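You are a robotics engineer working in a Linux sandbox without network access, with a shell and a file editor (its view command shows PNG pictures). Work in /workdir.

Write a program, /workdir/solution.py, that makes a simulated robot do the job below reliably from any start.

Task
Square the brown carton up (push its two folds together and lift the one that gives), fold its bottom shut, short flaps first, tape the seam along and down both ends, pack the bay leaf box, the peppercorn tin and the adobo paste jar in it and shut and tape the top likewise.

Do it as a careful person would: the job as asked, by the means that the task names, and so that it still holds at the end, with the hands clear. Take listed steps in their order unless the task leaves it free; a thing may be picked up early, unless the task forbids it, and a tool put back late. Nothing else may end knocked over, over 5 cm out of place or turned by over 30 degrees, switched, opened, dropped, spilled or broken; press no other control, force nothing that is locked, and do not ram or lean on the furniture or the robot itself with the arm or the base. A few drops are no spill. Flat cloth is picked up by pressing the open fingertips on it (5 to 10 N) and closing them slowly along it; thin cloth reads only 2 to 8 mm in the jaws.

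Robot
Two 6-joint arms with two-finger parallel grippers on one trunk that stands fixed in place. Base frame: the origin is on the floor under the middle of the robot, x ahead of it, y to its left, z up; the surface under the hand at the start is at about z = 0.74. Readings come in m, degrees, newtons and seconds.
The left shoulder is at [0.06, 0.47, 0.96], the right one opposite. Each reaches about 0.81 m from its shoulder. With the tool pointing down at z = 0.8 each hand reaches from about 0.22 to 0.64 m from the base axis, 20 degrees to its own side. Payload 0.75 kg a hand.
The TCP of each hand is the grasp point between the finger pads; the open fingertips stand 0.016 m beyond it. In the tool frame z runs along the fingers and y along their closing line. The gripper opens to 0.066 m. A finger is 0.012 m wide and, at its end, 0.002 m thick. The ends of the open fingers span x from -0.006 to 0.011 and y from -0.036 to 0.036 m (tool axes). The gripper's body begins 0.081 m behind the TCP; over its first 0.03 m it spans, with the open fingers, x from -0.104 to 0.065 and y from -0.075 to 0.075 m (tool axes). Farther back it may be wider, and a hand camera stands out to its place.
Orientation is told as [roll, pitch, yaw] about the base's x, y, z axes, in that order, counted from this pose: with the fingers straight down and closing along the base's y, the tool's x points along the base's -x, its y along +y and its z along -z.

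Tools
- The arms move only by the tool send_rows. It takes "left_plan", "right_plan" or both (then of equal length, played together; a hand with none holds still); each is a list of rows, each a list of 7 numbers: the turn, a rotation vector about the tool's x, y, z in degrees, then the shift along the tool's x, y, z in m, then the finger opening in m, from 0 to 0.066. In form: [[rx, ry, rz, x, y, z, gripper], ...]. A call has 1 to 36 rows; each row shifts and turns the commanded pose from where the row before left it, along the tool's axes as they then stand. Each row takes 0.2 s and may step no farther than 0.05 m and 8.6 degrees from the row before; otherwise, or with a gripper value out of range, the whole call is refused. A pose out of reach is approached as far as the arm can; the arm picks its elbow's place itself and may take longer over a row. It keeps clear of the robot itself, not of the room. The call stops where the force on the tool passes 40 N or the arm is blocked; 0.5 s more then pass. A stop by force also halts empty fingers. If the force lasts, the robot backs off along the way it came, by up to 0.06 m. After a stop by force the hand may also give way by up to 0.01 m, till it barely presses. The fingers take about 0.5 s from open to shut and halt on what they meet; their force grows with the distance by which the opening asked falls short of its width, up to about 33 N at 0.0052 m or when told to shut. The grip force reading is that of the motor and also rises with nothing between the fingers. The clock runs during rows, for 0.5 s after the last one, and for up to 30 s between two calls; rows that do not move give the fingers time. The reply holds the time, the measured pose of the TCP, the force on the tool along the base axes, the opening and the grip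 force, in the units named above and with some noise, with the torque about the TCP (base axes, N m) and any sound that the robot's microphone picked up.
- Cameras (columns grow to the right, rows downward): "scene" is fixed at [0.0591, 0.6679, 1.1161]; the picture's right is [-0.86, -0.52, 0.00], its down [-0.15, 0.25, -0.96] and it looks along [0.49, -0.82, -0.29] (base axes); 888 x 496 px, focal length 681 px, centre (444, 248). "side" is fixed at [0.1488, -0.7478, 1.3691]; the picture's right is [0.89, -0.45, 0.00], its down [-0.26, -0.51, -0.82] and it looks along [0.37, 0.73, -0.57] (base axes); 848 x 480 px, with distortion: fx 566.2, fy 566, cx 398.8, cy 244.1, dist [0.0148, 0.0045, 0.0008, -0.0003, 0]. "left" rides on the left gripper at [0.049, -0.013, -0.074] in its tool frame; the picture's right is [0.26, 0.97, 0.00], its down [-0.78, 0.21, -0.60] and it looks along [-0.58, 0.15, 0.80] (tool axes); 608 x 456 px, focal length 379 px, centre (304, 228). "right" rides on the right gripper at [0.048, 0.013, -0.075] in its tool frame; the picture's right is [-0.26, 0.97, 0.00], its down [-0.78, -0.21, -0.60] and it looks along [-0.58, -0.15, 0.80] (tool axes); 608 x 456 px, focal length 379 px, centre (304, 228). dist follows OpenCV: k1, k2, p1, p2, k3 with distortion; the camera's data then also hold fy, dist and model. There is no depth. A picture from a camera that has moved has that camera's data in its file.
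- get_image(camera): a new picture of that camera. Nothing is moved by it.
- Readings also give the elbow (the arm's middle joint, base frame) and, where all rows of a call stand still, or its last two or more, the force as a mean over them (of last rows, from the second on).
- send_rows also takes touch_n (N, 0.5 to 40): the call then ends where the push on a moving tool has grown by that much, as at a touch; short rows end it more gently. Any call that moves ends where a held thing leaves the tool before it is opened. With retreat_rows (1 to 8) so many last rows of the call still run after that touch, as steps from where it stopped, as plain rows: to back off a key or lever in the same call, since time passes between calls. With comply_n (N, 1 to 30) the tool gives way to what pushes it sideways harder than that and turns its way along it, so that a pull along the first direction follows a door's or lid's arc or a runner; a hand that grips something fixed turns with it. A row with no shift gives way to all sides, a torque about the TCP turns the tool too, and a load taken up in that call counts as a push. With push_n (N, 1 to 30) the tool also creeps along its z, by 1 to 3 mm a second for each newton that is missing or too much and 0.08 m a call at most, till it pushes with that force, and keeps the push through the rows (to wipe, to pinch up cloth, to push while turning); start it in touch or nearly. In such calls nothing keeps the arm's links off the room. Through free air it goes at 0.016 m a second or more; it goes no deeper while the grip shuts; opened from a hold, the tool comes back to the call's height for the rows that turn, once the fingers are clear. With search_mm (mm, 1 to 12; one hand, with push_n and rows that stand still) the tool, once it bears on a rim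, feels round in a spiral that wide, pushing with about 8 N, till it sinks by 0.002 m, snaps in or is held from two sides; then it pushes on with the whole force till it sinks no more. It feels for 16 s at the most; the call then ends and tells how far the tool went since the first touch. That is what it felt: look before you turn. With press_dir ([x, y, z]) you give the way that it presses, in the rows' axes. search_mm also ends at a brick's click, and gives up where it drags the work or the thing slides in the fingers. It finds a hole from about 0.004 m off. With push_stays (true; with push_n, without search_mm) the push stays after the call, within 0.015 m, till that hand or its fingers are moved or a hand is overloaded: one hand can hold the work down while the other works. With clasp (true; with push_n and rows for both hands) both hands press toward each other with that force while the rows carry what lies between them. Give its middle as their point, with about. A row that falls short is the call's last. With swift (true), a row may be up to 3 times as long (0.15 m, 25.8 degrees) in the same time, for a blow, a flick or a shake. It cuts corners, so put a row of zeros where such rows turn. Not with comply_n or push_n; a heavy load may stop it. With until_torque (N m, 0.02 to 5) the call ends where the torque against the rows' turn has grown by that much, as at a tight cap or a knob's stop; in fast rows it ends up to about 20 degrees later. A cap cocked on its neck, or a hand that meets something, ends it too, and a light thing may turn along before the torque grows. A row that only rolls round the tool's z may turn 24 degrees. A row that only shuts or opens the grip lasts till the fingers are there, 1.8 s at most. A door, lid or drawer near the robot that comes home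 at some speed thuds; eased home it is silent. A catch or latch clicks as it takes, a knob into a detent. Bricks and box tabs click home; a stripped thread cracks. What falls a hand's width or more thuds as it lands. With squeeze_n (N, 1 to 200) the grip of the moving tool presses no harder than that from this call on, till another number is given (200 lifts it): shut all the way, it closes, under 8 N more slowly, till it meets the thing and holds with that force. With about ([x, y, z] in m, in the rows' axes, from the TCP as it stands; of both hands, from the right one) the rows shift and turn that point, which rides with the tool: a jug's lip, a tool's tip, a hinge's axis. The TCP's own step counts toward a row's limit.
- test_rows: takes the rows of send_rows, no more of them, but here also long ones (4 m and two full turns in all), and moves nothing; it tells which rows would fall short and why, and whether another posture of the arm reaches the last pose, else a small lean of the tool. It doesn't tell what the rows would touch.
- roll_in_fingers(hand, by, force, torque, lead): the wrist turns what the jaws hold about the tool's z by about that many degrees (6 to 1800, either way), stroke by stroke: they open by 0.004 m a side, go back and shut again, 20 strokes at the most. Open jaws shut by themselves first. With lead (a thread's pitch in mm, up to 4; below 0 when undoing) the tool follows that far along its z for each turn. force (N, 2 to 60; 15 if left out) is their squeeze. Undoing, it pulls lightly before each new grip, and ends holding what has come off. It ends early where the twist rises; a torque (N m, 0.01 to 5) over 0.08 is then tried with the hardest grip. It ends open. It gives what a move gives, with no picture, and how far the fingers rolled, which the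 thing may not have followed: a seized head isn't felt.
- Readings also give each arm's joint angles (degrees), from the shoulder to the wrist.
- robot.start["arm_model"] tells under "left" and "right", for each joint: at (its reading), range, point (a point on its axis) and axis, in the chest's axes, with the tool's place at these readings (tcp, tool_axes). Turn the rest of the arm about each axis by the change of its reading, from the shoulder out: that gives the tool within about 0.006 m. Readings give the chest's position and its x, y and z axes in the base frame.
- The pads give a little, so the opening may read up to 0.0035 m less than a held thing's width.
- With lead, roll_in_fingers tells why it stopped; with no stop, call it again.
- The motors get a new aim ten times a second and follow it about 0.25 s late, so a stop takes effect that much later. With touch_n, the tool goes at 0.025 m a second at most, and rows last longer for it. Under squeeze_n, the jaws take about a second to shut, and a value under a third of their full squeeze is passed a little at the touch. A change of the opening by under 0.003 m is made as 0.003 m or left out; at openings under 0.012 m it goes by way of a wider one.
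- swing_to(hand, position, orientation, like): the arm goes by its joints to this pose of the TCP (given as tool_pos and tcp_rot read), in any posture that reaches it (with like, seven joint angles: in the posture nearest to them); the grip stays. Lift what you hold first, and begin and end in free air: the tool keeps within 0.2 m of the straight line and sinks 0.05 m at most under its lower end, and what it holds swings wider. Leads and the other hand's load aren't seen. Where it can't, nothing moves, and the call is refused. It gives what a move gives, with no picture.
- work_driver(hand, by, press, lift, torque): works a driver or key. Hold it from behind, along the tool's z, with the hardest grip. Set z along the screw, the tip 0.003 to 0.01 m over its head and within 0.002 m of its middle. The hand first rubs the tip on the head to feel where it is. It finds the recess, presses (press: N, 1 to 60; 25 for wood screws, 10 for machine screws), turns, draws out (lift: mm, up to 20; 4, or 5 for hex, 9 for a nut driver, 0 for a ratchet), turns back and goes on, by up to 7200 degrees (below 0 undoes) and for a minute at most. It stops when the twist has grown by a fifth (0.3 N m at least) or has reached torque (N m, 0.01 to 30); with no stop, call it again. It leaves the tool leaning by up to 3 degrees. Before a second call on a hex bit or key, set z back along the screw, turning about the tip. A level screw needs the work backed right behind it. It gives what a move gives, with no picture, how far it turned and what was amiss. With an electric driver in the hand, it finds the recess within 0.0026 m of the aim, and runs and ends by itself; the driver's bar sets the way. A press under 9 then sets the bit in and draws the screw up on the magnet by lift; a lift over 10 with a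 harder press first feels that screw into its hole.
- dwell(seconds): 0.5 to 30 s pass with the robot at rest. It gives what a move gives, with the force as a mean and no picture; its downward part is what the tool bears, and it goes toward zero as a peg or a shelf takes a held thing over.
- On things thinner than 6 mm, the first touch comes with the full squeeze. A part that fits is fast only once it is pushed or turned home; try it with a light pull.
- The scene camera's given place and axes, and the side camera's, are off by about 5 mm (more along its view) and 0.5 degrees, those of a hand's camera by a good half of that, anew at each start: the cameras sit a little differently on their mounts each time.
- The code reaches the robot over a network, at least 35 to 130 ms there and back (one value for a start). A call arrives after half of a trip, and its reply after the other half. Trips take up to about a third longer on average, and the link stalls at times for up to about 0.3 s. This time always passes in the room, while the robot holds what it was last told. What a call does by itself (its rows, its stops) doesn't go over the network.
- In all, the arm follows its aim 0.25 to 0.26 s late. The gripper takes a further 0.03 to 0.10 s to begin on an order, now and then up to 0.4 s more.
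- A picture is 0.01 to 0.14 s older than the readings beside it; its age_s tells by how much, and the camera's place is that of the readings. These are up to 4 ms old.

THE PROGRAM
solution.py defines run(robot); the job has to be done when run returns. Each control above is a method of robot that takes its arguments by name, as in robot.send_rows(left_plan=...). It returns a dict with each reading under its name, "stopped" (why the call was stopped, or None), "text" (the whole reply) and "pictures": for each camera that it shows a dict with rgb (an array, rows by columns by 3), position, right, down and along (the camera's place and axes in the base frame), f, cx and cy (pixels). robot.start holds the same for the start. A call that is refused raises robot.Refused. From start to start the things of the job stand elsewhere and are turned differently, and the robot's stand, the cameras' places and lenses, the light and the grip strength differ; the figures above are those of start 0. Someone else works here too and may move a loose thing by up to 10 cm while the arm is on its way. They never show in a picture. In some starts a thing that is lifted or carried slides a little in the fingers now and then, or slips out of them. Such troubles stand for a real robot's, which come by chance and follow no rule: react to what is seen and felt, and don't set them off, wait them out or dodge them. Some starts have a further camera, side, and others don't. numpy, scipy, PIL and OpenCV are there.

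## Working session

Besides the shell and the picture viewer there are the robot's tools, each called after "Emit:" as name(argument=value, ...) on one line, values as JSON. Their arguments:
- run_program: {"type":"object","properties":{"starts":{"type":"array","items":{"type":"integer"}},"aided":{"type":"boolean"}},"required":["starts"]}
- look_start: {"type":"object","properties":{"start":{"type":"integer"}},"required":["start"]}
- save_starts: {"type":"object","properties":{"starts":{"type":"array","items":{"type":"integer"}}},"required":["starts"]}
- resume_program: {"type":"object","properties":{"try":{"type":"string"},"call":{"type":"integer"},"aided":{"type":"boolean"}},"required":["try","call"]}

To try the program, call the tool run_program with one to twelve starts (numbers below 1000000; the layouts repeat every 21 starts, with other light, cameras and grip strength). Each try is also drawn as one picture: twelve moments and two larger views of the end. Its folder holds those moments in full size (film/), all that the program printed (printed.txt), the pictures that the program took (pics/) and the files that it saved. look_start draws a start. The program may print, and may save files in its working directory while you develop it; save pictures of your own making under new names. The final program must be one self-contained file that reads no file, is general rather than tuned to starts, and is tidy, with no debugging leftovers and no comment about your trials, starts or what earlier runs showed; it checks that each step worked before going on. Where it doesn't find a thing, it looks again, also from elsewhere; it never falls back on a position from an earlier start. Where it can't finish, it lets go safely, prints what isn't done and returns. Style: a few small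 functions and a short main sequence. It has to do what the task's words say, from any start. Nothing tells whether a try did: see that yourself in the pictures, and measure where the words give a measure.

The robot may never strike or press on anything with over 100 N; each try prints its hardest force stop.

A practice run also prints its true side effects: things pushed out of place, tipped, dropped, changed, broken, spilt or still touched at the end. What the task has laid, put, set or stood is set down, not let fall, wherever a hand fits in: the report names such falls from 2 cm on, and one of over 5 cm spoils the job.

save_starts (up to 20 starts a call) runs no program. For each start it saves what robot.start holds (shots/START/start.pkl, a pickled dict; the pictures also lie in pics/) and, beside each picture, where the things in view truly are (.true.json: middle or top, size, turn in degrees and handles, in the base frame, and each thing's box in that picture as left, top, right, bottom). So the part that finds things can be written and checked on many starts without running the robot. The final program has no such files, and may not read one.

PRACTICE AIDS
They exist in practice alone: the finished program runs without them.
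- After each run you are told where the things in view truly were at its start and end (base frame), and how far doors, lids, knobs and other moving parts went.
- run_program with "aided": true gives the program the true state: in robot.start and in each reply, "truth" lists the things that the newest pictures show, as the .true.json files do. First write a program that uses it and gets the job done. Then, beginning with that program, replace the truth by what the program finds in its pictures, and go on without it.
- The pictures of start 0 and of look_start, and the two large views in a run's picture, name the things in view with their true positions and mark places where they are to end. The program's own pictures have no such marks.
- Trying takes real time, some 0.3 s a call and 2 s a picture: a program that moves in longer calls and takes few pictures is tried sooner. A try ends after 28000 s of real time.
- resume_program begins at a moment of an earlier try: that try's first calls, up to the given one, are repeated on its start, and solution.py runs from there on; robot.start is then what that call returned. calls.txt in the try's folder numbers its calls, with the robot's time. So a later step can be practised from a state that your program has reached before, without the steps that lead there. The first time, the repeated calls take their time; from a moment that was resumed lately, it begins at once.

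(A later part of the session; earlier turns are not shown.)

```bash
cd /workdir; cat src/e_carton.py src/f_flaps.py
```

```text
# ---------------------------------------------------------------- moving and squaring the carton

def slide(rig, flat, place):
    """Presses both fingertips on the middle of the flat carton and slides it over the table."""
    arm, down, way = rig.right, -8 * Z, place - flat.place
    start = with_tip(flat.at(0.075, 0, 0.0125), pointing(flat.yaw + 180, 0), OPEN)
    rig.travel(None, raised(start, 0.07))
    rig.go(None, raised(start, 0.015))
    rig.settle(arm)
    rig.move(right=arm.line(start, (None, None, None, down), step=0.005))
    rig.go(None, (start[0] + way, None, None, down + 2 * unit(way)), 0.008)
    rig.go(None, (arm.goal[0] + arm.miss() * V(1, 1, 0),), 0.008)
    show('slid')
    above = (*arm.at, OPEN, NONE)
    rig.move(right=arm.line(above, raised(above, 0.06), step=0.015))


def swivelled(flat, degrees):
    """The flat carton's site after a turn about the middle of where it bears on the table."""
    return flat.moved(u=0.06, yaw=degrees).moved(u=-0.06)


def swivelling(flat, degrees, share, gap=0):
    """The fingertips on an edge of the flat carton's right end, when it has made a share of a turn."""
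    edge, lean = (-0.135 - gap, -20) if degrees > 0 else (0.132 + gap, 0)
    return with_tip(swivelled(flat, degrees * share).at(0.215, edge, 0.004), turn(flat.u, lean) @ pointing(flat.yaw + 180, 0))


def swivel(rig, flat, degrees):
    """Turns the flat carton by pushing on that edge."""
    start = swivelling(flat, degrees, 0, 0.015)
    rig.travel(None, raised(start, 0.08))
    rig.go(None, raised(start, 0.015))
    rig.settle(rig.right)
    rig.go(None, start, 0.005)
    rig.move(right=rig.right.line(*[swivelling(flat, degrees, share) for share in np.linspace(0, 1, 6)],
                                  swivelling(flat, degrees, 1, 0.01), step=0.006))
    show('swivelled %.0f' % degrees)
    rig.go(None, raised(rig.right.pose, 0.08), 0.02)


LEFT_EDGE, RIGHT_EDGE = V(-0.002, 0, 0.016), V(0.0025, -OPEN / 2, 0.016)


def at_left_fold(flat, gap=0, height=-0.001, tilt=24, push=NONE):
    """The shut fingers, tilted so that with one corner on the table the other is as high as the crease."""
    axes = frame(flat.u * sind(tilt) - Z * cosd(tilt), -flat.u)
    return with_tip(flat.at(-0.12 - gap, 0, height), axes, 0, push, V(0.007, 0, 0.016))


def at_right_fold(flat, angle, push=NONE, gap=0, lift=0):
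    """The outer finger on the right fold, when the walls have risen by an angle."""
    tilt, depth = np.interp(angle, (30, 75), (25, 16)), np.interp(angle, (12, 45), (-0.0035, 0.004))
    fold = flat.at(0.112 + WIDE * cosd(angle) + gap, 0, 0.005 + WIDE * sind(angle) + lift)
    axes = frame(-flat.u * sind(tilt) - Z * cosd(tilt), -flat.v)
    return with_tip(fold, axes, OPEN, push, RIGHT_EDGE - Z * depth)


def squeezing(flat, angle, lift=0, tilt=24, force=21):
    """Both hands pushing the two folds together along the line between them."""
    force = np.interp(angle, (12, 22, 45, 90), (force, 12, 6, 4))
    push = force * unit(flat.axes @ V(LONG + WIDE * cosd(angle), 0, WIDE * sind(angle)))
    down = -Z * np.interp(angle, (15, 30), (5, 1))
    return (at_left_fold(flat, tilt=np.interp(angle, (30, 75), (tilt, 38)), push=flat.u * (push @ flat.u) + down),
            at_right_fold(flat, angle, -push, lift=np.interp(angle, (15, 60), (lift, -0.003))))


def meet_right_fold(rig, flat, height):
    """Brings the right fingertip against its fold at just a height; returns the lift that it takes to get there."""
    lift = height - TABLE - 0.0082
    for _ in range(5):
        rig.go(None, at_right_fold(flat, 0, gap=0.02, lift=lift), 0.005)
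        rig.go(None, at_right_fold(flat, 0, lift=lift), 0.005)
        wrong = rig.right.point(RIGHT_EDGE)[2] - height
        say('    meet %.1f' % (wrong * 1000))
        if abs(wrong) < 0.0007:
            break
        lift -= 0.8 * wrong
    return lift


def spring_open(rig, flat):
    """Pushes the folds together at their creases and lifts the right one till it gives; returns how the fingers are set."""
    span = lambda: np.linalg.norm(rig.right.point(RIGHT_EDGE) - rig.left.point(LEFT_EDGE))
    rig.go(None, at_right_fold(flat, 0, -4 * Z, gap=0.023, lift=-0.009), 0.004)
    table = np.clip(rig.right.point(RIGHT_EDGE)[2] - 0.00085, TABLE - 0.004, TABLE + 0.004)
    for height, tilt, force in ((0.0093, 24, 21), (0.0085, 21, 24), (0.0102, 24, 26), (0.009, 27, 26)):
        lift = meet_right_fold(rig, flat, table + height)
        rig.go(*squeezing(flat, 0, lift, tilt, force))
        before = span()
        rig.move(*zip(*[squeezing(flat, angle, lift, tilt, force) for angle in range(2, 17, 2)]))
        show('probe table %.1f span %.1f shrink %.1f' % ((table - TABLE) * 1000, before * 1000, (before - span()) * 1000))
        if 0.0018 < before - span() < 0.009:
            return lift, tilt
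        rig.move(*zip(*[squeezing(flat, angle, lift, tilt, force * angle / 16) for angle in range(14, -1, -2)]))
    raise Trouble('the folds did not give')


def square(rig, flat, first):
    """Raises the walls of the lying carton from an angle to well past square, from which they spring back."""
    left, right = rig.left, rig.right
    rig.travel(at_left_fold(flat, 0.01, 0.09), at_right_fold(flat, first, gap=0.015, lift=0.09))
    rig.go(at_left_fold(flat, 0.008, 0.012), at_right_fold(flat, first, gap=0.015, lift=0.01), 0.02)
    rig.settle(left, right)
    rig.go(at_left_fold(flat, 0.008, push=-5 * Z), at_right_fold(flat, first, gap=0.015), 0.004)
    flat, setting = flat.moved(u=-0.008), ()
    if first < 6:
        first, setting = 16, spring_open(rig, flat)
    else:
        rig.go(None, at_right_fold(flat, first), 0.005)
        rig.go(*squeezing(flat, first))
    for angles in (range(2, 31, 2), range(33, 85, 3)):
        if angles[-1] > first:
            rig.move(*zip(*[squeezing(flat, angle, *setting) for angle in angles if angle > first]))
            show('arc')
            if max(np.linalg.norm(arm.miss()) for arm in rig.arms) > 0.022:
                raise Trouble('the walls did not rise with the fingers')
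    pressing = lambda angle: at_right_fold(flat, angle, lift=-0.004, push=(
        -Z * np.interp(angle, (85, 95, 105, 120), (10, 7, 4, 2.5)) - flat.u * np.interp(angle, (85, 105), (2, 0))))
    rig.go(None, pressing(84))
    show('press')
    rig.move(left=left.line(*[at_left_fold(flat, gap, height, 38) for gap, height in ((0.01, 0.006), (0.04, 0.09), (0.15, 0.17))]))
    rig.move(right=[pressing(angle) for angle in np.linspace(87, 138, 18)])
    rig.wait(6)
    show('over')
    rig.move(right=[at_right_fold(flat, angle, lift=0.002) for angle in np.linspace(135, 90, 16)])
    rig.move(right=right.line(at_right_fold(flat, 90, gap=0.004, lift=0.01),
                              at_right_fold(flat, 90, gap=0.02, lift=0.07), step=0.012))
    show('free')


def clasping(site, height, angle, offset, roll, gap=0, force=0):
    """Both hands on the end walls of a carton that is turned by an angle about its length."""
    axes = site.axes @ turn(X, angle)
    middle = site.at(0, 0, height) + axes @ offset
    left = frame(site.u * cosd(9) - Z * sind(9), -site.v)
    right = axes @ turn(X, roll) @ frame(-X * cosd(10) - Z * sind(10), -Z)
    return (with_tip(middle - site.u * (END + gap), left, 0, site.u * force, V(0.002, 0, 0.0165)),
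            with_tip(middle + site.u * (END + gap), right, 0.054, -site.u * force, V(0.004, 0, 0.0165)))


# How the carton lies before and after, its turn about its length, where it is clasped, the right hand's roll.
Tumble = namedtuple('Tumble', 'before after angle offset roll')
UPEND = Tumble('lying', 'inverted', -90, V(0, -0.02, 0.04), -24)
LAY_BACK = Tumble('inverted', 'lying', 90, V(0, 0.04, 0.018), -114)
STAND_UP = Tumble('lying', 'upright', 90, V(0, 0.032, 0.035), -114)


def tumbling(site, how, done, gap=0, force=0):
    """The clasp before or after a tumble."""
    return clasping(site, MIDDLE[how.after if done else how.before], how.angle * done, how.offset, how.roll, gap, force)


def check_clasp(rig):
    span = np.linalg.norm(rig.right.point(TIP) - rig.left.point(TIP))
    show('clasp %.0f' % (span * 1000))
    if span < 2 * END - 0.012:
        raise Trouble('the carton has slipped from between the hands')


def tumble(rig, start, end, how):
    """Clasps the carton by its end walls, lifts it, gives it its turn and sets it down."""
    rig.travel(*[raised(pose, 0.1) for pose in tumbling(start, how, False, 0.06)], (EASY_WRIST, V(0, 0, 1.5, 1.5, 1.5, 0)))
    rig.go(*tumbling(start, how, False, 0.02))
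    rig.settle(*rig.arms)
    rig.go(*tumbling(start, how, False), 0.007)
    rig.go(*tumbling(start, how, False, 0, 10))
    top = 0.17 if how.angle else MIDDLE[how.before] + 0.025
    lifting = [(start, height, 0) for height in np.linspace(MIDDLE[how.before], top, 10)[1:]]
    turning = [(start.toward(end, t), top, how.angle * t) for t in np.linspace(0, 1, 19)[1:]]
    for stages in (lifting[:3], lifting[3:], turning):
        check_clasp(rig)
        rig.move(*zip(*[clasping(*stage, how.offset, how.roll, 0, 10) for stage in stages]))
    check_clasp(rig)
    rig.go(*tumbling(end, how, True, 0, 10), 0.007)
    show('down')
    rig.go(*tumbling(end, how, True))
    rig.go(*tumbling(end, how, True, 0.02), 0.007)
    rig.go(*[raised(pose, 0.125) for pose in tumbling(end, how, True, 0.07)])
    show('free')


def steering(rim, wall, gap=0, force=0):
    """Two fingertips on opposite walls, the left one on the wall that faces so many degrees from the carton's yaw."""
    line, veer = heading(rim.yaw + wall), 0.3 * (rim.yaw + wall - 95)
    reach = gap + (SIDE_WALL if wall % 180 else END)
    return [with_tip(rim.at(0, 0, -0.018) + line * side * reach, axes, 0, -line * side * force)
            for side, axes in ((1, pointing(veer - 75, 74)), (-1, pointing(veer + 100, 62) @ turn(Z, 16)))]


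def steer(rig, start, end):
    """Holds the carton between two fingertips and turns it on the table, by a quarter turn at most."""
    wall = 90 * round((95 - (start.yaw + end.yaw) / 2) / 90)
    rig.travel(*[raised(pose, 0.13) for pose in steering(start, wall, 0.03)])
    rig.go(*steering(start, wall, 0.015), 0.02)
    rig.settle(*rig.arms)
    rig.go(*steering(start, wall), 0.006)
    rig.go(*steering(start, wall, 0, 8))
    show('clasp')
    count = 2 + int(max(abs(end.yaw - start.yaw) / 3.5, np.linalg.norm(end.place - start.place) / 0.007))
    rig.move(*zip(*[steering(start.toward(end, t), wall, 0, 8) for t in np.linspace(0, 1, count)]))
    show('turned')
    rig.go(*steering(end, wall))
    rig.go(*steering(end, wall, 0.02), 0.007)
    rig.go(*[raised(pose, 0.14) for pose in steering(end, wall, 0.035)])
# ---------------------------------------------------------------- folding the flaps

def on_flap(rim, inward, angle, radius, along=0):
    """A point on the outer face of the flap that folds toward inward, and the way a push folds it."""
    is_short = abs(inward @ rim.u) > 0.5
    hinge = rim.at(0, along, -0.0037) - inward * 0.111 if is_short else rim.at(along, 0) - inward * 0.076
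    normal = inward * cosd(angle) - Z * sind(angle)
    return hinge + (inward * sind(angle) + Z * cosd(angle)) * radius - normal * 0.002, normal


def crease_force(angle):
    """The push near its edge that a new long flap takes; a short one takes two thirds of it."""
    return np.interp(angle, (0, 15, 25, 36, 52), (0, 8, 8, 6.5, 5))


def pad_on(point, inward, across, push=NONE, lean=0, gap=0.03):
    """Fingers down, with the end of the outer pad on a flap."""
    axes = frame(-inward * sind(lean) - Z * cosd(lean), across)
    return with_tip(point + (inward * cosd(lean) - Z * sind(lean)) * gap / 2, axes, gap, push)


def left_on_short(rim, angle, share=1):
    point, normal = on_flap(rim, rim.u, angle, np.interp(angle, (20, 80), (0.058, 0.05)))
    return with_tip(point, pointing(rim.yaw, 66), 0, normal * 0.62 * crease_force(angle) * share)


def right_on_short(rim, inward, angle, share=1):
    point, normal = on_flap(rim, inward, angle, np.interp(angle, (30, 90), (0.062, 0.05)), 0.01)
    return pad_on(point, inward, -rim.v, normal * 0.62 * crease_force(angle) * share)


def fold_short_flaps(rig, rim):
    """Folds both at once, so that the light carton stays put, then bends each past level."""
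    left, right = rig.left, rig.right
    both = lambda angle: (left_on_short(rim, angle), right_on_short(rim, -rim.u, angle))
    rig.travel(*[raised(pose, 0.06) for pose in both(-18)])
    rig.go(*both(-18))
    rig.settle(left, right)
    show('ready')
    for angles in (np.arange(-12, 31, 3), np.arange(33, 81, 3)):
        rig.move(*zip(*[both(angle) for angle in angles]))
        show('short')
    rig.move(left=left.line(raised(left_on_short(rim.moved(u=-0.1), 0), 0.05),
                            after=[left_on_short(rim, angle, 0) for angle in range(72, 0, -8)]))
    show('left off')
    for inward, first in ((-rim.u, 81), (rim.u, 24)):
        if first < 80:
            start = right_on_short(rim, inward, first, 0)
            rig.move(right=right.line(raised(start, 0.04), start, step=0.02))
        rig.move(right=[right_on_short(rim, inward, angle, np.interp(angle, (40, 80), (0, 1.2)))
                        for angle in range(first, 116, 4)])
        rig.wait(6)
        show('deep')
        back = [right_on_short(rim, inward, angle, 0) for angle in range(105, 40, -8)]
        rig.move(right=right.line(raised(back[-1], 0.06), after=back))
        show('back')


def wedging(rim, depth, grip, down=0, back=0):
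    axes = frame(-Z * cosd(7) - rim.v * sind(7), -rim.v)
    return with_tip(rim.at(0, 0.028, -depth), axes, grip, -Z * down - rim.v * back)


def left_on_near(rim, angle, strength=0):
    point, normal = on_flap(rim, rim.v, angle, np.interp(angle, (20, 65), (0.061, 0.052)), -0.008)
    axes = pointing(rim.yaw + 56, np.interp(angle, (0, 40, 70), (68, 62, 58)))
    return with_tip(point, axes, 0, normal * crease_force(angle) * strength)


def fold_near_flap(rig, rim):
    """The right hand's fingers, wedged between the short flaps, hold them down till the near flap traps them."""
    left, right = rig.left, rig.right
    rig.travel(raised(left_on_near(rim, -30), 0.1), wedging(rim, -0.12, 0.048))
    rig.move(left=left.line(left_on_near(rim, -20)),
             right=right.line(wedging(rim, -0.035, 0.048), wedging(rim, -0.012, 0.048)))
    rig.settle(left, right)
    grip = OPEN
    rig.go(None, wedging(rim, -0.012, grip))
    show('open')
    for depth in np.arange(-0.008, 0.029, 0.004):
        if right.opening < grip - 0.007:
            grip = right.opening + 0.004
        rig.go(None, wedging(rim, depth, grip, np.interp(depth, (-0.008, -0.004, 0.004, 0.012, 0.028), (4, 8, 11, 10, 5))))
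        show('wedge')
    rig.go(left_on_near(rim, 0), None, 0.007)
    rig.follow(lambda angle, strength: (left_on_near(rim, angle, strength),
                                        wedging(rim, depth, grip, 5, 0.9 * strength * crease_force(angle) * cosd(angle))),
               (7, 14, 21, 28, 36, 45, 54, 63, 72), 1.25)
    rig.wait(2)
    rig.move([left_on_near(rim, angle) for angle in range(65, -11, -6)], [wedging(rim, depth, grip, 5)])
    rig.move(left.line(raised(left_on_near(rim, -30), 0.08), step=0.012),
             right.line(wedging(rim, 0.022, 0.03), wedging(rim, -0.11, 0.03), step=0.012))
    show('out')


def bracing(rim, gap=0, force=0):
    return with_tip(rim.at(-0.012, -0.0775 - gap, -0.012), pointing(rim.yaw + 56, 68), 0, rim.v * force)


def right_on_far(rim, angle, strength=0, gap=0.03):
    point, normal = on_flap(rim, -rim.v, angle, np.interp(angle, (50, 90), (0.064, 0.052)), -0.005)
    push = normal * strength * crease_force(angle) - Z * np.interp(angle, (0, 15, 45, 80, 90), (0, 4, 1, 1, 3.5))
    return pad_on(point, -rim.v, -rim.u, push, np.interp(angle, (50, 80), (0, -12)), gap)


def holding(rim, angle=90, down=8):
    """The left hand's near finger on the near flap; when that is level, its far finger is on the far flap."""
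    point, normal = on_flap(rim, rim.v, angle, np.interp(angle, (40, 90), (0.062, 0.047)), -0.068)
    axes = pointing(rim.yaw + 20, 48)
    push = normal * np.interp(angle, (30, 90), (0, 6)) - Z * down
    return with_tip(point, axes, OPEN, push, V(0.007, -OPEN / 2, 0.016))


def fold_long_flaps(rig, rim, first):
    """Folds the far flap on from an angle against the bracing left hand, which then shuts the near one and holds both."""
    left, right = rig.left, rig.right
    before = right_on_far(rim, first - 10)[:3]
    rig.travel(raised(bracing(rim, 0.04), 0.13), raised(right_on_far(rim, 10), 0.06))
    rig.move(left=left.line(bracing(rim, 0.03), bracing(rim, 0.02)), right=right.line(raised(before, 0.04), before))
    rig.settle(left, right)
    rig.go(bracing(rim), right_on_far(rim, first), 0.007)
    rig.follow(lambda angle, strength: (bracing(rim, 0, strength * crease_force(angle) * cosd(angle)),
                                        right_on_far(rim, angle, strength)),
               [angle for angle in (7, 14, 22, 30, 40, 50, 60, 70, 80) if angle > first], 1)
    rig.move(left.line(bracing(rim), step=0.007), right.line(right_on_far(rim, 90, 0.9), right_on_far(rim, 90, 0.9, 0), step=0.005))
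    away = bracing(rim, 0.03)
    rig.move(left=left.line(away, (away[0] + V(0, 0.12, 0.12),)))
    ready = holding(rim, 25, 0)
    rig.travel((ready[0] + V(0, 0.06, 0.08), ready[1], OPEN), None)
    rig.move(left=left.line(raised(ready, 0.03), ready))
    rig.settle(left)
    show('left ready')
    rig.move(left=[holding(rim, angle, 0) for angle in range(27, 91, 3)])
    rig.go(holding(rim), None)
    show('held')
    rig.move(right=right.line(raised(right.pose, 0), raised(right.pose, 0.1), step=0.012))
    show('out')
```

```bash
cd /workdir; cat src/g_tape.py src/h_plan.py src/i_pack.py
```

```text
# ---------------------------------------------------------------- taping

HANDLE = V(-0.048, -0.017, 0.029)                # where the gun is gripped, in its frame
HELD = frame(X * sind(41) - Z * cosd(41), -X).T  # its axes in the tool's frame once it bears on the hand
ROLLER = HELD @ V(0.189, -0.0335, 0)             # its roller's middle then
GUN_LOAD = (0.48, V(-0.055, 0.015, 0.04))
LOOSE_GRIP = 14                                  # a squeeze that carries it, but lets it swing


def pivoting(gun, angle, grip=0):
    """The hand on the handle when the gun is raised by an angle about its nose, which rests on the table."""
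    return gun.points(HANDLE + V(1 - cosd(angle), 0, sind(angle)) * 0.19), gun.axes @ DOWN, grip, NONE


def check_gun(arm):
    if not 0.017 < arm.opening < 0.029:
        raise Trouble('the tape gun is not in the fingers')


def take_gun(rig, gun):
    """Grips the handle from above and lets the gun swing in the fingers till it bears on the hand."""
    arm = rig.right
    send(rig, arm, raised(pivoting(gun, 0, OPEN), 0.15))
    gun = hover_over(rig, arm, GUN, gun, raised(pivoting(gun, 0, OPEN), 0.11))
    grasp = pivoting(gun, 0, 0.05)
    rig.go(None, raised(grasp, 0.04))
    rig.settle(arm)
    rig.go(None, grasp, 0.012)
    rig.settle(arm)
    rig.move(right=[pivoting(gun, 0)] * 5, squeeze_n=LOOSE_GRIP)
    show('shut', 1)
    check_gun(arm)
    arm.load = (0.25, NONE)
    rig.move(right=[pivoting(gun, angle) for angle in range(4, 45, 4)])
    show('pivoted', 1)
    arm.load = GUN_LOAD
    rig.go(None, raised(arm.pose, 0.015), 0.005)
    rig.move(right=[arm.pose] * 3, squeeze_n=200)
    rig.go(None, raised(arm.pose, 0.045), 0.015)
    show('lifted', 1)
    check_gun(arm)


def lay_gun_down(rig, gun):
    arm = rig.right
    arm.lever = NONE
    rig.travel(None, raised(pivoting(gun, 44), 0.07))
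    rig.go(None, raised(pivoting(gun, 44), 0.02), 0.02)
    rig.settle(arm)
    rig.go(None, pivoting(gun, 44), 0.007)
    arm.load = (0.25, NONE)
    rig.move(right=[pivoting(gun, angle) for angle in range(41, -1, -3)])
    arm.load = (0, NONE)
    rig.go(None, pivoting(gun, 0))
    show('laid', 1)
    rig.move(right=[pivoting(gun, 0, 0.05)] * 3)
    rig.go(None, raised(arm.pose, 0.14), 0.02)


def rolling(rim, u, z, push=NONE):
    """The hand's pose for the gun, nose down, with its roller over the seam's line."""
    return with_tip(rim.at(u, 0, z), frame(-rim.v, -Z * cosd(2) + rim.u * sind(2)) @ HELD.T, 0, push, ROLLER)


def press_on_wall(rig, rim, z):
    """Presses the roller on the right end wall till it bears; returns how far in that is, and whether tape came off."""
    u, ripped = 0.122, False
    rig.go(None, rolling(rim, 0.131, z), 0.005)
    for _ in range(3):
        rig.go(None, rolling(rim, u, z, -9 * rim.u), 0.005)
        ripped |= 'rip' in rig.heard
        slack = u - (rig.right.point(ROLLER) - rim.place) @ rim.u
        show(f'wall {u:.3f} slack {slack:.3f} {ripped}', 1)
        if slack < 0.009:
            break
        u -= min(0.008, slack - 0.005)
    return u, ripped


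def tape_half(rig, seam):
    """Rolls tape up the right end wall and along the seam to past its middle."""
    arm = rig.right
    arm.lever = ROLLER
    rig.travel(None, rolling(seam, 0.2, 0.04))
    show('nose down', 1)
    for aside in (0.003, 0.013, -0.009):         # the gun hangs a little differently each time
        rim = seam.moved(v=aside)
        rig.go(None, rolling(rim, 0.145, -0.034), 0.02)
        rig.settle(arm)
        u, ripped = press_on_wall(rig, rim, -0.034)
        if ripped:
            break
        rig.go(None, rolling(rim, 0.138, -0.034), 0.006)
    else:
        raise Trouble('the tape does not stick')
    rig.go(None, rolling(rim, u, -0.008, Z - 9 * rim.u), 0.004)
    show('up', 1)
    rig.go(None, rolling(rim, 0.138, -0.008), 0.006)
    at = lambda *where: rolling(rim.moved(v=-0.006), *where)
    rig.move(right=arm.line(at(0.136, 0.033), at(0.093, 0.033), step=0.02))
    rig.settle(arm)
    rig.move(right=arm.line(at(0.093, 0.021), at(0.093, 0.02, -6 * Z), step=0.005))
    show('top', 1)
    rig.go(None, at(-0.02, 0.02, -rim.u - 6 * Z), 0.006)
    show('rolled', 1)
    rig.move(right=arm.line(at(-0.02, 0.036), at(0.02, 0.07), at(0.2, 0.07), step=0.015))
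    show('off', 1)


def take_hold(rig, rim):
    arm = rig.left
    rig.travel(raised(holding(rim), 0.08), None)
    rig.go(raised(holding(rim), 0.015), None)
    rig.settle(arm)
    rig.go(holding(rim), None, 0.005)


def let_go(rig, rim):
    rig.move(left=rig.left.line(raised(holding(rim), 0), raised(holding(rim.moved(u=-0.06)), 0.08), step=0.015))




# ---------------------------------------------------------------- choosing where to work

HAND_POINTS = np.vstack([block(*[np.linspace(low, high, 2 + int((high - low) / 0.035)) for low, high in part]) for part in (
    ((-0.017, 0.027), (-0.075, 0.075), (-0.1, -0.076)), ((0.027, 0.068), (-0.035, 0.035), (-0.095, -0.073)),
    ((-0.04, 0.035), (-0.035, 0.035), (-0.23, -0.1)), ((-0.12, -0.063), (-0.045, 0.045), (-0.142, -0.1)))])
PLATFORM = V(0.19, 0.83)                         # the front and the top of what the arms stand on
FLAT_RIM = flat_outline()[0][::3] * V(1, 1, 0)


def rim_points(kind):
    """Points round the foot of a thing."""
    *half, radius, _ = kind.hull
    steps = block(np.linspace(-1, 1, 9), (-1, 1), [0]), block((-1, 1), np.linspace(-1, 1, 9), [0])
    return np.array([step * V(*half, 0) + radius * unit(step) for step in np.vstack(steps)])


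def distance_beyond(*excess):
    """The distance from a body, given how far points lie beyond its faces; below zero within it."""
    return np.linalg.norm(np.maximum(excess, 0), axis=0) + np.minimum(np.max(excess, axis=0), 0)


def over(value, limit, scale):
    return (max(0.0, value - limit) / scale) ** 2


class Room:
    """Where the things stand, and between which distances from the robot there is known to be bare table."""

    def __init__(self, front, back):
        self.front, self.back, self.things = front, back, {}

    def note(self, kind, site):
        self.things[kind.name] = (kind, site)
        return site

    def site(self, kind):
        return self.things[kind.name][1]

    def gap(self, points, without=()):
        """The least distance from points to a thing; below zero within one."""
        least = 1.0
        for kind, site in self.things.values():
            if not any(kind is other for other in without):
                *half, radius, top = kind.hull
                local = (points - site.place) @ site.axes
                side = distance_beyond(*(np.abs(local[:, :2]) - half).T) - radius
                least = min(least, distance_beyond(side, local[:, 2] - top).min())
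        return least

    def crowding(self, points, without=()):
        """A cost that grows as a thing's foot comes near other things or the back of the table."""
        return over(-self.gap(points, without), -0.022, 0.008) + over(points[:, 0].max(), self.back - 0.005, 0.008)

    def strain(self, side, pose, without=(), margin=0.018):
        """A cost that grows as a hand nears the end of its reach, a straight wrist, the robot's own frame or a thing."""
        p, R, grip = pose[:3]
        wrist = p - R[:, 2] * HAND
        span, q = np.linalg.norm(wrist - SHOULDER[side]), posture(side, p, R)
        hand = p + np.vstack([HAND_POINTS, *finger_points(grip)]) @ R.T
        joints = 30 if q is None else over(0.3, q[4], 0.05) + over(q[1], JOINT_MAX[1] - 0.06, 0.02)
        return (joints + over(span, 0.568, 0.008) + over(0.2, span, 0.02)
                + over(0.02, distance_beyond(*(hand[:, ::2] - PLATFORM).T).min(), 0.006)
                + over(-self.gap(hand, without), -margin, 0.008))

    def strains(self, pairs, without=()):
        return [self.strain(side, pose, without) for pair in pairs for side, pose in zip(SHOULDER, pair)]


def best_site(costs, liked, seeds, leeway=V(0.05, 0.05, 10), present=None):
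    """The site with the least sum of costs, and otherwise nearest to one that is liked; the present one if that will do."""
    site = lambda x: Site(liked.place + V(x[0], x[1], 0), liked.yaw + x[2])
    score = lambda x: -sum(costs(site(x))) - np.sum((x / leeway) ** 2)
    x = max((climb(score, V(*seed), V(0.03, 0.03, 8)) for seed in seeds), key=score)
    say('    site', site(x).place[:2].round(3), '%.0f' % site(x).yaw, 'cost %.1f' % -score(x), {i: round(float(c), 1) for i, c in enumerate(costs(site(x))) if c > 0.5}, present and 'present %.1f' % -score(V(*(present.place - liked.place)[:2], present.yaw - liked.yaw)) or '')
    if present and score(V(*(present.place - liked.place)[:2], present.yaw - liked.yaw)) > score(x) - 1.5:
        return present
    return site(x)


SEEDS = [(0, 0, 0), (-0.06, -0.03, 0), (0.03, -0.02, -15), (0, -0.05, 20)]
HOME = Site(V(0.41, -0.18, TABLE), -98)


def squaring_site(room, start, without=()):
    """Where both hands get at the flat carton's folds and can clasp it once it is open; it is slid there, then swivelled."""
    def costs(flat):
        pairs = [(at_left_fold(flat, 0.008), at_right_fold(flat, 0, gap=0.015)),
                 (at_left_fold(flat, 0.018, 0.002, 38), at_right_fold(flat, 138)),
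                 tumbling(flat.moved(u=-0.008), UPEND, False, 0.02)]
        slid = swivelled(flat, start.yaw - flat.yaw)
        return [*room.strains(pairs, without), over(0.36, flat.place[0], 0.01), 1.5 * (abs(flat.yaw - start.yaw) > 0.1),
                *[room.crowding(site.points(FLAT_RIM), without) for site in (start.toward(slid, 0.6), slid, flat)]]
    seeds = [(0, -0.03, start.yaw + 95), (-0.03, -0.07, start.yaw + 95), *SEEDS]
    return best_site(costs, Site(V(0.4, -0.11, TABLE), -95), seeds, V(0.05, 0.05, 20), start)


def swivelling_site(room, start, goal):
    """Where on its way to a goal the flat carton can be swivelled."""
    degrees = goal.yaw - start.yaw

    def costs(flat):
        pose = swivelling(flat, degrees, 0, 0.015)
        return [room.strain('right', pose),
                *[room.crowding(swivelled(flat, degrees * share).points(FLAT_RIM)) for share in (0, 0.5, 1)]]
    return best_site(costs, swivelled(goal, -degrees), SEEDS[:1], V(0.02, 0.02, 0.01))


def folding_poses(rim):
    return [(left_on_short(rim, 80), right_on_short(rim, -rim.u, -18)), (left_on_near(rim, -30), wedging(rim, -0.12, OPEN)),
            (left_on_near(rim, 72), wedging(rim, 0, OPEN)), (bracing(rim, 0.025), right_on_far(rim, -10))]


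def taping_poses(rim):
    return [(holding(rim), rolling(rim, u, 0.07)) for u in (0.2, -0.02)]


def closing_site(room, carton, without, present=None):
    """Where the upper flaps can be shut and taped."""
    def costs(box):
        rim = carton.but(site=box).rim
        pairs = taping_poses(rim) + ([] if carton.flaps == SHUT else folding_poses(rim))
        return [*room.strains(pairs, without), room.crowding(box.points(rim_points(BOX)), without)]
    return best_site(costs, HOME, SEEDS, V(0.06, 0.06, 10), present)


def landing_site(room, how, liked, free):
    """Where near a liked site a tumble can end, with some free space between the carton and other things."""
    def costs(box):
        foot = box.points(rim_points(BOX))
        return [*room.strains([tumbling(box, how, True, gap) for gap in (0, 0.035)], [GUN]), room.crowding(foot, [GUN]),
                over(-room.gap(foot, [GUN]), -free, 0.015)]
    return best_site(costs, liked, SEEDS[:1], V(0.04, 0.05, 8))


def lying_site(room):
    def costs(box):
        pairs = [tumbling(box, LAY_BACK, True, 0.02), tumbling(box, STAND_UP, False, 0.02)]
        return [*room.strains(pairs, [GUN]), room.crowding(box.points(block((-END, 0, END), (-0.055, 0.127), [0])), [GUN])]
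    return best_site(costs, HOME, SEEDS)


def turning_site(room, carton):
    """Where the carton can be turned end for end."""
    def costs(box):
        stages = (-130, 180), (-130, 270), (-220, 270), (-220, 360)
        pairs = [steering(carton.but(site=Site(box.place, yaw)).rim, wall, 0.015) for yaw, wall in stages]
        circle = box.points(drum(0, 0, math.hypot(END, SIDE_WALL) - 0.01, [0]))
        return [*room.strains(pairs, [GUN, BOX]), room.crowding(circle, [GUN, BOX])]
    return best_site(costs, HOME, SEEDS[:2], V(0.06, 0.06, 90), carton.site)


def shifting(room, carton, goal):
    """The tumble without a turn that takes the carton to a goal, clasped as near to its middle as the arms allow."""
    def cost(how):
        pairs = [tumbling(site, how, False, gap) for site in (carton.site, goal) for gap in (0, 0.02)]
        return sum(room.strains(pairs, [GUN, BOX])) + (how.offset[1] / 0.02) ** 2
    return min((Tumble(carton.lie, carton.lie, 0, V(0, v, 0.034), -14) for v in np.linspace(-0.04, 0.04, 9)), key=cost)


def parking_site(room, home, flat, boxes):
    """Where near its home the gun is out of the way of the flat carton and the right hand."""
    poses = [at_right_fold(flat, 0, gap=0.015)] + [tumbling(box, how, done, 0.03)[1] for box, how, done in boxes]

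    def costs(gun):
        alone = Room(room.front, room.back)
        alone.note(GUN, gun)
        return [*[alone.strain('right', pose, margin=0.022) for pose in poses], over(home.place[1] - gun.place[1], 0.19, 0.005),
                over(-alone.gap(flat.points(FLAT_RIM)), -0.03, 0.008), alone.strain('right', raised(pivoting(gun, 44), 0.07), [GUN])]
    return best_site(costs, home, [(0, 0, 0), (0, -0.18, 0)], V(0.02, 0.1, 5))


# ---------------------------------------------------------------- packing

# The fingers tilt along the thing's azimuth and grip it off its middle by along; lean and veer help them to reach.
Grasp = namedtuple('Grasp', 'side azimuth tilt along lean veer', defaults=(0, 0))
PACKING_TILT = 27
LIFT = {'left': 0.08, 'right': 0.2}              # the right hand has to pass over the carton
SLOTS = {BAY.name: (-1, 1), TIN.name: (1, 1), JAR.name: (1, -1)}      # corners of the carton


def grasping(kind, item, grasp, grip=OPEN):
    way = heading(grasp.azimuth)
    axes = turn(way, grasp.lean) @ pointing(grasp.azimuth + grasp.veer, grasp.tilt)
    return item.at(0, 0, kind.hull[3] - 0.009) + way * grasp.along, axes, grip, NONE


def grasp_cost(room, kind, item, grasp):
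    pose = grasping(kind, item, grasp)
    stages = pose, raised(pose, LIFT[grasp.side])
    if any(inverse(grasp.side, *stage[:2]) is None for stage in stages):
        return 1000.0
    return float(max(room.strain(grasp.side, stage, (kind, TRAY), 0.013) for stage in stages))


def packing_grasp(room, kind, item):
    """The cost of the best grasp with which the right hand can put a thing into the carton, and that grasp."""
    radial = bearing(item.place - SHOULDER['right'])
    azimuths = (item.yaw, item.yaw + 180) if kind.period else radial + np.arange(-60, 61, 15)
    grasps = [Grasp('right', azimuth, PACKING_TILT + more, 0.02 * (kind is BAY)) for azimuth in azimuths for more in (0, 7, 14)]
    unease = lambda grasp: 1 - cosd(grasp.azimuth - radial) + over(grasp.tilt, PACKING_TILT, 7)
    return min((grasp_cost(room, kind, item, grasp) + unease(grasp), grasp) for grasp in grasps)


def fetching_grasp(room, kind, item):
    """Likewise for any grasp of either hand that will do to bring the thing nearer."""
    grasps = []
    for side, tilt, lean in itertools.product(SHOULDER, (5, 20, 30, 40, 48), (0, -7, 7, -14, 14, -20, 20)):
        if kind.period:
            ways = itertools.product((item.yaw, item.yaw + 180), (0, -0.025, 0.025), (0, -12, 12))
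        else:
            ways = [(bearing(item.place - SHOULDER[side]) + turned, 0, 0) for turned in range(-90, 91, 15)]
        grasps += [Grasp(side, azimuth, tilt, along, lean, veer) for azimuth, along, veer in ways]
    unease = lambda grasp: np.sum((V(*grasp[2:]) / V(45, 0.03, 10, 10)) ** 2)
    return min((grasp_cost(room, kind, item, grasp) + unease(grasp) + 0.3 * (1 - cosd(grasp.azimuth - bearing(item.place - SHOULDER[grasp.side]))), grasp) for grasp in grasps)


def halfway(room, kind, grasp):
    """The cost of the best free spot where the right hand can take a thing over, that spot, and the grasp that sets it down."""
    tray, best = room.site(TRAY), (np.inf, None, None)
    for x, y, yaw in itertools.product(np.arange(room.front + 0.04, room.back - 0.03, 0.015),
                                       np.arange(-0.01, 0.19, 0.015), (35, 55, 75, 95)):
        item = Site(V(x, y, TABLE), yaw)
        foot = item.points(rim_points(kind))
        on_tray = np.all(np.abs((foot - tray.place) @ tray.axes)[:, :2] < V(0.069, 0.114))
        cost = over(-room.gap(foot, (kind, TRAY) if on_tray else (kind,)), -0.018, 0.005) + ((y - 0.07) / 0.1) ** 2
        if cost < min(best[0], 8):
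            cost += min(grasp_cost(room, kind, item, Grasp('right', yaw, PACKING_TILT + more, 0.02 * (kind is BAY))) + more / 7
                        for more in (0, 7))
            for azimuth in (yaw, yaw - 180) if kind.period else (yaw - 40, yaw - 130):
                way = Grasp(grasp.side, azimuth, grasp.tilt, grasp.along)
                best = min(best, (cost + grasp_cost(room, kind, item, way), item, way), key=lambda choice: choice[0])
    return best


def route(room, kind):
    """The cost of packing a thing, its first grasp, and the spot and grasp to set it down with if it needs a second."""
    direct = *packing_grasp(room, kind, room.site(kind)), None
    if direct[0] < 3:
        return direct
    cost, grasp = fetching_grasp(room, kind, room.site(kind))
    further, *relay = halfway(room, kind, grasp)
    return direct if direct[0] < 3 + cost + further else (3 + cost + further, grasp, relay)


def check_held(arm, kind):
    if not 0.042 < arm.opening < 0.058:
        raise Trouble(f'the {kind.name} is not in the fingers')


def pick(rig, arm, kind, item, grasp):
    send(rig, arm, raised(grasping(kind, item, grasp), LIFT[arm.side]))
    item = hover_over(rig, arm, kind, item, raised(grasping(kind, item, grasp), 0.06))
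    pose = grasping(kind, item, grasp)
    wide = (pose[0] + heading(grasp.azimuth - 90) * 0.032 * sind(grasp.lean), *pose[1:])   # for a leaning hand's lower finger
    rig.one(arm, arm.line(raised(wide, 0.03)))
    rig.settle(arm)
    rig.one(arm, arm.line(raised(wide, 0.018), raised(pose, 0.016), pose, step=0.008))
    rig.settle(arm)
    rig.one(arm, [(*pose[:2], 0, NONE)] * 6, squeeze_n=9 if kind is BAY else 16)
    show('gripped', kind)
    check_held(arm, kind)
    heights = 0.003, 0.006, 0.008, 0.009, 0.01, 0.03, LIFT[arm.side]
    rig.one(arm, arm.line(*[raised(arm.pose, height) for height in heights], step=0.018))
    show('lifted', kind)
    check_held(arm, kind)
    peek(arm)


def put_down(rig, arm, kind, item, grasp):
    pose = grasping(kind, item, grasp, 0)
    send(rig, arm, raised(pose, LIFT[arm.side]))
    rig.one(arm, arm.line(raised(pose, 0.02), step=0.02))
    rig.settle(arm)
    rig.one(arm, arm.line(raised(pose, -0.002), step=0.005))
    show('put', kind)
    check_held(arm, kind)
    rig.one(arm, arm.line(*[(None, None, OPEN)] * 4, raised((*pose[:2], OPEN), LIFT[arm.side]), step=0.015))
    show('let go', kind)


def put_in(rig, kind, box):
    """Lowers a thing between the open flaps, moves it over to its corner and lets go of it on the floor."""
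    arm, (end, side) = rig.right, SLOTS[kind.name]
    axes = box.axes @ pointing(90 * side, PACKING_TILT)
    at = lambda u, v, z, lean=0: (box.at(end * u, side * v, kind.hull[3] - 0.005 + z), turn(box.v, -end * lean) @ axes)
    way_in = [at(0, 0.018, 0.155), at(0, 0.041, 0.135), at(0, 0.042, 0.06), at(0.04, 0.042, 0.025, 9)]
    rig.travel(None, (*at(0, 0.018, 0.2), 0))
    rig.settle(arm)
    rig.move(right=arm.line(*way_in, step=0.012))
    rig.settle(arm)
    show('in', kind)
    rig.move(right=arm.line(at(0.04, 0.042, 0.003, 9), step=0.005))
    show('floor', kind)
    check_held(arm, kind)
    rig.move(right=arm.line(*[(None, None, 0.062)] * 4, at(0.04, 0.042, 0.04, 9), *way_in[2::-1], at(0, 0.018, 0.21), step=0.012))
    show('packed', kind)
```

```bash
cd /workdir; cat src/k_job.py
```

```text
# ---------------------------------------------------------------- the job

class Job:
    """The steps of the job. Each sees what came of it, and can be begun again after trouble."""

    def __init__(self, rig):
        self.rig = rig
        self.guesses = []               # what the carton may be like, the likeliest first
        self.in_hand = None             # the arm that holds something, what that is, and how to put it back
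        self.waiting = [BAY, TIN, JAR]
        self.flaws = []
        self.pivot = HOME.place          # where the carton is turned round

    def survey(self):
        rig = self.rig
        flat, views = calibrate(rig)
        foot = flat.points(FLAT_RIM)[:, 0]
        room = self.room = Room(min(0.29, foot.min()), foot.max() + 0.02)
        if room.back < 0.57:
            behind = V(room.back, HOME.place[1], TABLE)
            room.back = max(room.back, bare_depth(view_from(rig, rig.right, behind + V(-0.17, 0, 0.42), behind), behind))
        say('    front %.3f back %.3f (%.3f)' % (room.front, room.back, foot.max() + 0.02))
        for arm, kind, side in ((rig.right, GUN, V(0.45, -0.57, TABLE)), (rig.left, TRAY, V(0.48, 0.15, TABLE))):
            room.note(kind, look_for(rig, arm, kind, find(views, kind, side, 0.3) or Site(side, 0)))
        for kind in self.waiting:
            room.note(kind, look_for(rig, rig.left, kind, find(views, kind, room.site(TRAY).place, 0.15) or room.site(TRAY)))
        park(rig, rig.left)
        self.gun_home, self.carton = room.site(GUN), Carton(flat, 'lying', STANDING, True, 88)

    def make_room(self):
        """Chooses where to work, and moves the gun aside if it is in the way there."""
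        room = self.room
        squaring = squaring_site(room, self.carton.site, [GUN])
        inverted = closing_site(room, self.carton.but(lie='inverted'), [GUN])
        upright = closing_site(room, self.carton.but(lie='upright'), [GUN, *self.waiting])
        self.landing = {'inverted': landing_site(room, UPEND, inverted, 0), 'lying': lying_site(room),
                        'upright': landing_site(room, STAND_UP, upright, 0.07)}
        clasps = [(squaring, UPEND, False), (self.landing['inverted'], UPEND, True),
                  (self.landing['lying'], STAND_UP, False), (self.landing['upright'], STAND_UP, True)]
        self.parking = parking_site(room, self.gun_home, squaring, clasps)
        if not parking_site(room, room.site(GUN), squaring, clasps[:2]).near(room.site(GUN), 0.012, 5):
            self.fetch_gun()
            self.lay_gun(self.parking)

    def fetch_gun(self):
        gun = self.room.note(GUN, look_for(self.rig, self.rig.right, GUN, self.room.site(GUN)))
        self.in_hand = self.rig.right, GUN, lambda: self.lay_gun(gun)
        take_gun(self.rig, gun)

    def lay_gun(self, site):
        lay_gun_down(self.rig, self.room.note(GUN, site))
        self.in_hand = None

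    def return_gun(self):
        for _ in range(3):
            if look_for(self.rig, self.rig.right, GUN, self.room.site(GUN)).near(self.gun_home, 0.025, 15):
                return
            self.fetch_gun()
            self.lay_gun(self.gun_home)
        raise Trouble('the tape gun is not in its place')

    def see(self, arms=None):
        """Finds the carton again, and which of the guesses about it is right."""
        for _ in range(3):
            self.views = carton_views(self.rig, arms or self.rig.arms, self.guesses[0])
            fits = sorted((fit_carton(self.views, guess) for guess in self.guesses), key=lambda fit: -fit[0])
            if {SHUT, AJAR} <= {guess.flaps for guess in self.guesses}:
                is_shut = slot_width(self.views[-1], fits[0][2].rim) < 0.005
                say('      slot %.0f' % (1000 * slot_width(self.views[-1], fits[0][2].rim)))
                fits = [fit for fit in fits if (fit[2].flaps == SHUT) == is_shut]
            _, share, self.carton = fits[0]
            told(BOX, self.carton.site, '')
            if share > 0.4 and self.carton.site.near(self.guesses[0].site, 0.05, 360):
                self.guesses = [self.carton]
                return self.carton
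            self.guesses = [guess.but(site=Site(self.carton.site.place, guess.site.yaw)) for guess in self.guesses]
        raise Trouble('the carton is not seen as it should be')

    def expect(self, **changes):
        """Notes what a move should make of the carton, beside what it was before."""
        self.guesses = [self.carton.but(**changes), self.carton]

    def carry(self, choose):
        """Carries the carton to the site that is chosen for it, unless it may stay where it is."""
        for _ in range(3):
            before, goal = self.carton, choose()
            if before.site.near(goal, 0.012, 5):
                return
            self.expect(site=goal)
            tumble(self.rig, before.site, goal, shifting(self.room, before, goal))
            self.see()
        raise Trouble('the carton could not be moved to its place')

    def place_flat(self):
        for tries in range(8):
            flat = look_for(self.rig, self.rig.right, FLAT, self.carton.site.moved(u=0.075)).moved(u=-0.075)
            self.carton = self.carton.but(site=flat, skew=90)
            goal = squaring_site(self.room, flat)
            if flat.near(goal, 0.006 + 0.002 * tries, 2 + 0.5 * tries):
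                return
            degrees = goal.yaw - flat.yaw
            stop = swivelling_site(self.room, flat, goal) if abs(degrees) > 2 else goal
            if abs(degrees) > 2 and flat.near(stop, 0.025, 1):
                self.expect(site=swivelled(flat, degrees))
                swivel(self.rig, flat, degrees)
            else:
                self.expect(site=Site(stop.place, flat.yaw))
                slide(self.rig, flat, stop.place)
            self.carton = self.guesses[0]
        raise Trouble('the flat carton could not be moved to its place')

    def square_up(self):
        for _ in range(3):
            if self.carton.lie != 'lying' or self.carton.skew < 5:
                return
            if self.carton.skew > 80:
                self.place_flat()
            self.guesses = [self.carton.but(skew=skew) for skew in (0, 40, 85)]
            square(self.rig, self.carton.site, min(84, 90 - self.carton.skew))
            self.see()
        raise Trouble('the carton does not stay square')

    def upend(self):
        self.square_up()
        self.turn_over(UPEND)

    def turn_over(self, how):
        before = self.carton
        if before.lie == how.before:
            self.expect(site=self.landing[how.after], lie=how.after, flaps=STANDING, open_below=how is UPEND,
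                        skew=before.skew * (how is UPEND))
            tumble(self.rig, before.site, self.landing[how.after], how)
            self.see()
        if self.carton.lie != how.after:
            raise Trouble('the carton did not turn over')

    def shut(self):
        """Folds the upper flaps, and leaves the left hand holding the long ones down."""
        rig = self.rig
        self.carry(lambda: closing_site(self.room, self.carton, [GUN, BOX], self.carton.site))
        for before, after, fold in ((STANDING, SHORT_IN, fold_short_flaps), (SHORT_IN, NEAR_IN, fold_near_flap)):
            if self.carton.flaps == before:
                self.expect(flaps=after)
                fold(rig, self.carton.rim)
                if self.see().flaps != after:
                    raise Trouble('a flap did not stay folded')
        before = self.carton
        if before.flaps == SHUT:
            return take_hold(rig, before.rim)
        self.guesses = [before.but(flaps=flaps) for flaps in (SHUT, AJAR, NEAR_IN)]
        fold_long_flaps(rig, before.rim, 30 * (before.flaps == AJAR))
        if self.see([rig.right]).flaps != SHUT:
            raise Trouble('the long flaps are not shut')

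    def tape_end(self, last=False):
        """Shuts the carton, and tapes the right half of its seam and the end wall below that."""
        rig = self.rig
        for _ in range(3):
            self.shut()
            rim = self.carton.rim
            self.guesses = [self.carton, self.carton.but(flaps=AJAR)]
            self.fetch_gun()
            tape_half(rig, rim)
            let_go(rig, rim)
            self.lay_gun(self.gun_home if last else self.parking)
            if self.see().flaps != SHUT:
                raise Trouble('the tape does not hold the flaps')
            if is_taped(rig, self.carton.rim):
                return
        self.flaws.append('the tape has a gap')

    def turn_round(self):
        """Turns the carton end for end, in three stages."""
        if self.carton.site.yaw > -120:
            self.carry(lambda: turning_site(self.room, self.carton))
            self.pivot = self.carton.site.place
        for yaw in (-130, -220, HOME.yaw - 180):
            before = self.carton
            if before.site.yaw > yaw + 10:
                self.expect(site=Site(self.pivot, yaw))
                steer(self.rig, before.rim, self.guesses[0].rim)
                if self.see().site.yaw > yaw + 10:
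                    raise Trouble('the carton did not turn round')
        self.carton = self.carton.but(site=self.carton.site.moved(yaw=180))
        self.guesses = [self.carton]

    def next_to_pack(self):
        """The first thing that can be packed with ease, or else the easiest, and its route."""
        routes = []
        for kind in self.waiting:
            routes.append((*route(self.room, kind), kind))
            say('    route', kind.name, '%.1f' % routes[-1][0], routes[-1][1], routes[-1][2] and (routes[-1][2][0].place[:2], routes[-1][2][1]))
            if routes[-1][0] < 9:
                break
        cost, grasp, relay, kind = min(routes, key=lambda choice: choice[0])
        if cost > 200:
            raise Trouble(f'the {kind.name} is out of reach')
        return kind, grasp, relay

    def is_packed(self, kind):
        """Looks into the carton, and strikes a thing off if it is seen there."""
        box = self.carton.site
        view = view_from(self.rig, self.rig.right, box.at(0, 0, 0.38), box.place, 40)
        inside = view.cover([box.points(block((-0.105, 0.105), (-0.07, 0.07), (0.01, 0.05)))], view.pose)
        say('    inside', [(k.name[:3], int((view.marks(k.colour)[inside > 0] > 0.5).sum())) for k in (BAY, TIN, JAR)])
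        if (view.marks(kind.colour)[inside > 0] > 0.5).sum() < 300:
            return False
        self.waiting.remove(kind)
        del self.room.things[kind.name]
        return True

    def pack_one(self):
        """Takes the next thing to the carton, by way of a spot between the hands if need be."""
        rig, room = self.rig, self.room
        room.note(BOX, self.carton.site)
        for _ in range(4):
            kind, grasp, relay = self.next_to_pack()
            arm = getattr(rig, grasp.side)
            park(rig, rig.left if arm is rig.right else rig.right)
            before = room.site(kind)
            item = room.note(kind, look_for(rig, arm, kind, before))
            if not item.near(before, 0.02, 360) or kind.period and abs(sind(item.yaw - before.yaw)) > 0.17:
                continue
            self.in_hand = arm, kind, lambda: put_down(rig, arm, kind, item, grasp)
            pick(rig, arm, kind, item, grasp)
            if relay:
                put_down(rig, arm, kind, room.note(kind, relay[0]), relay[1])
                self.in_hand = None
                continue
            put_in(rig, kind, self.carton.site)
            self.in_hand = None
            if not self.is_packed(kind):
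                self.flaws.append(f'the {kind.name} is not seen in the carton')
                self.waiting.remove(kind)
                del room.things[kind.name]
            return self.see()
        raise Trouble(f'the {kind.name} could not be brought to the carton')

    def pack(self, count):
        while len(self.waiting) > 3 - count:
            self.pack_one()

    def withdraw(self):
        """Lifts both hands clear; puts back what one of them holds, or looks for what it has lost."""
        rig = self.rig
        rig.move(*[arm.line(*way_out(arm), step=0.015) for arm in rig.arms])
        for arm in rig.arms:
            rig.anchor(arm)
        if not self.in_hand:
            return
        (arm, kind, put_back), self.in_hand = self.in_hand, None
        if arm.grip == 0 and arm.opening > 0.012:
            return put_back()
        arm.load, arm.lever = (0, NONE), NONE
        if arm.grip == 0:
            below = self.room.note(kind, Site(V(*arm.at[0][:2], TABLE), self.room.site(kind).yaw))
            if kind is GUN or not self.is_packed(kind):
                self.room.note(kind, look_for(rig, arm, kind, below))

    def insist(self, step, *details):
        """Tries a step till it works; after trouble, withdraws and looks at the carton first."""
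        for tries in range(4):
            try:
                if tries:
                    self.withdraw()
                    if self.guesses:
                        self.see()
                return step(*details)
            except Trouble as error:
                trouble = error
                say('TROUBLE', error, '@', [f.name for f in traceback.extract_tb(error.__traceback__)][1:])
        raise trouble
```

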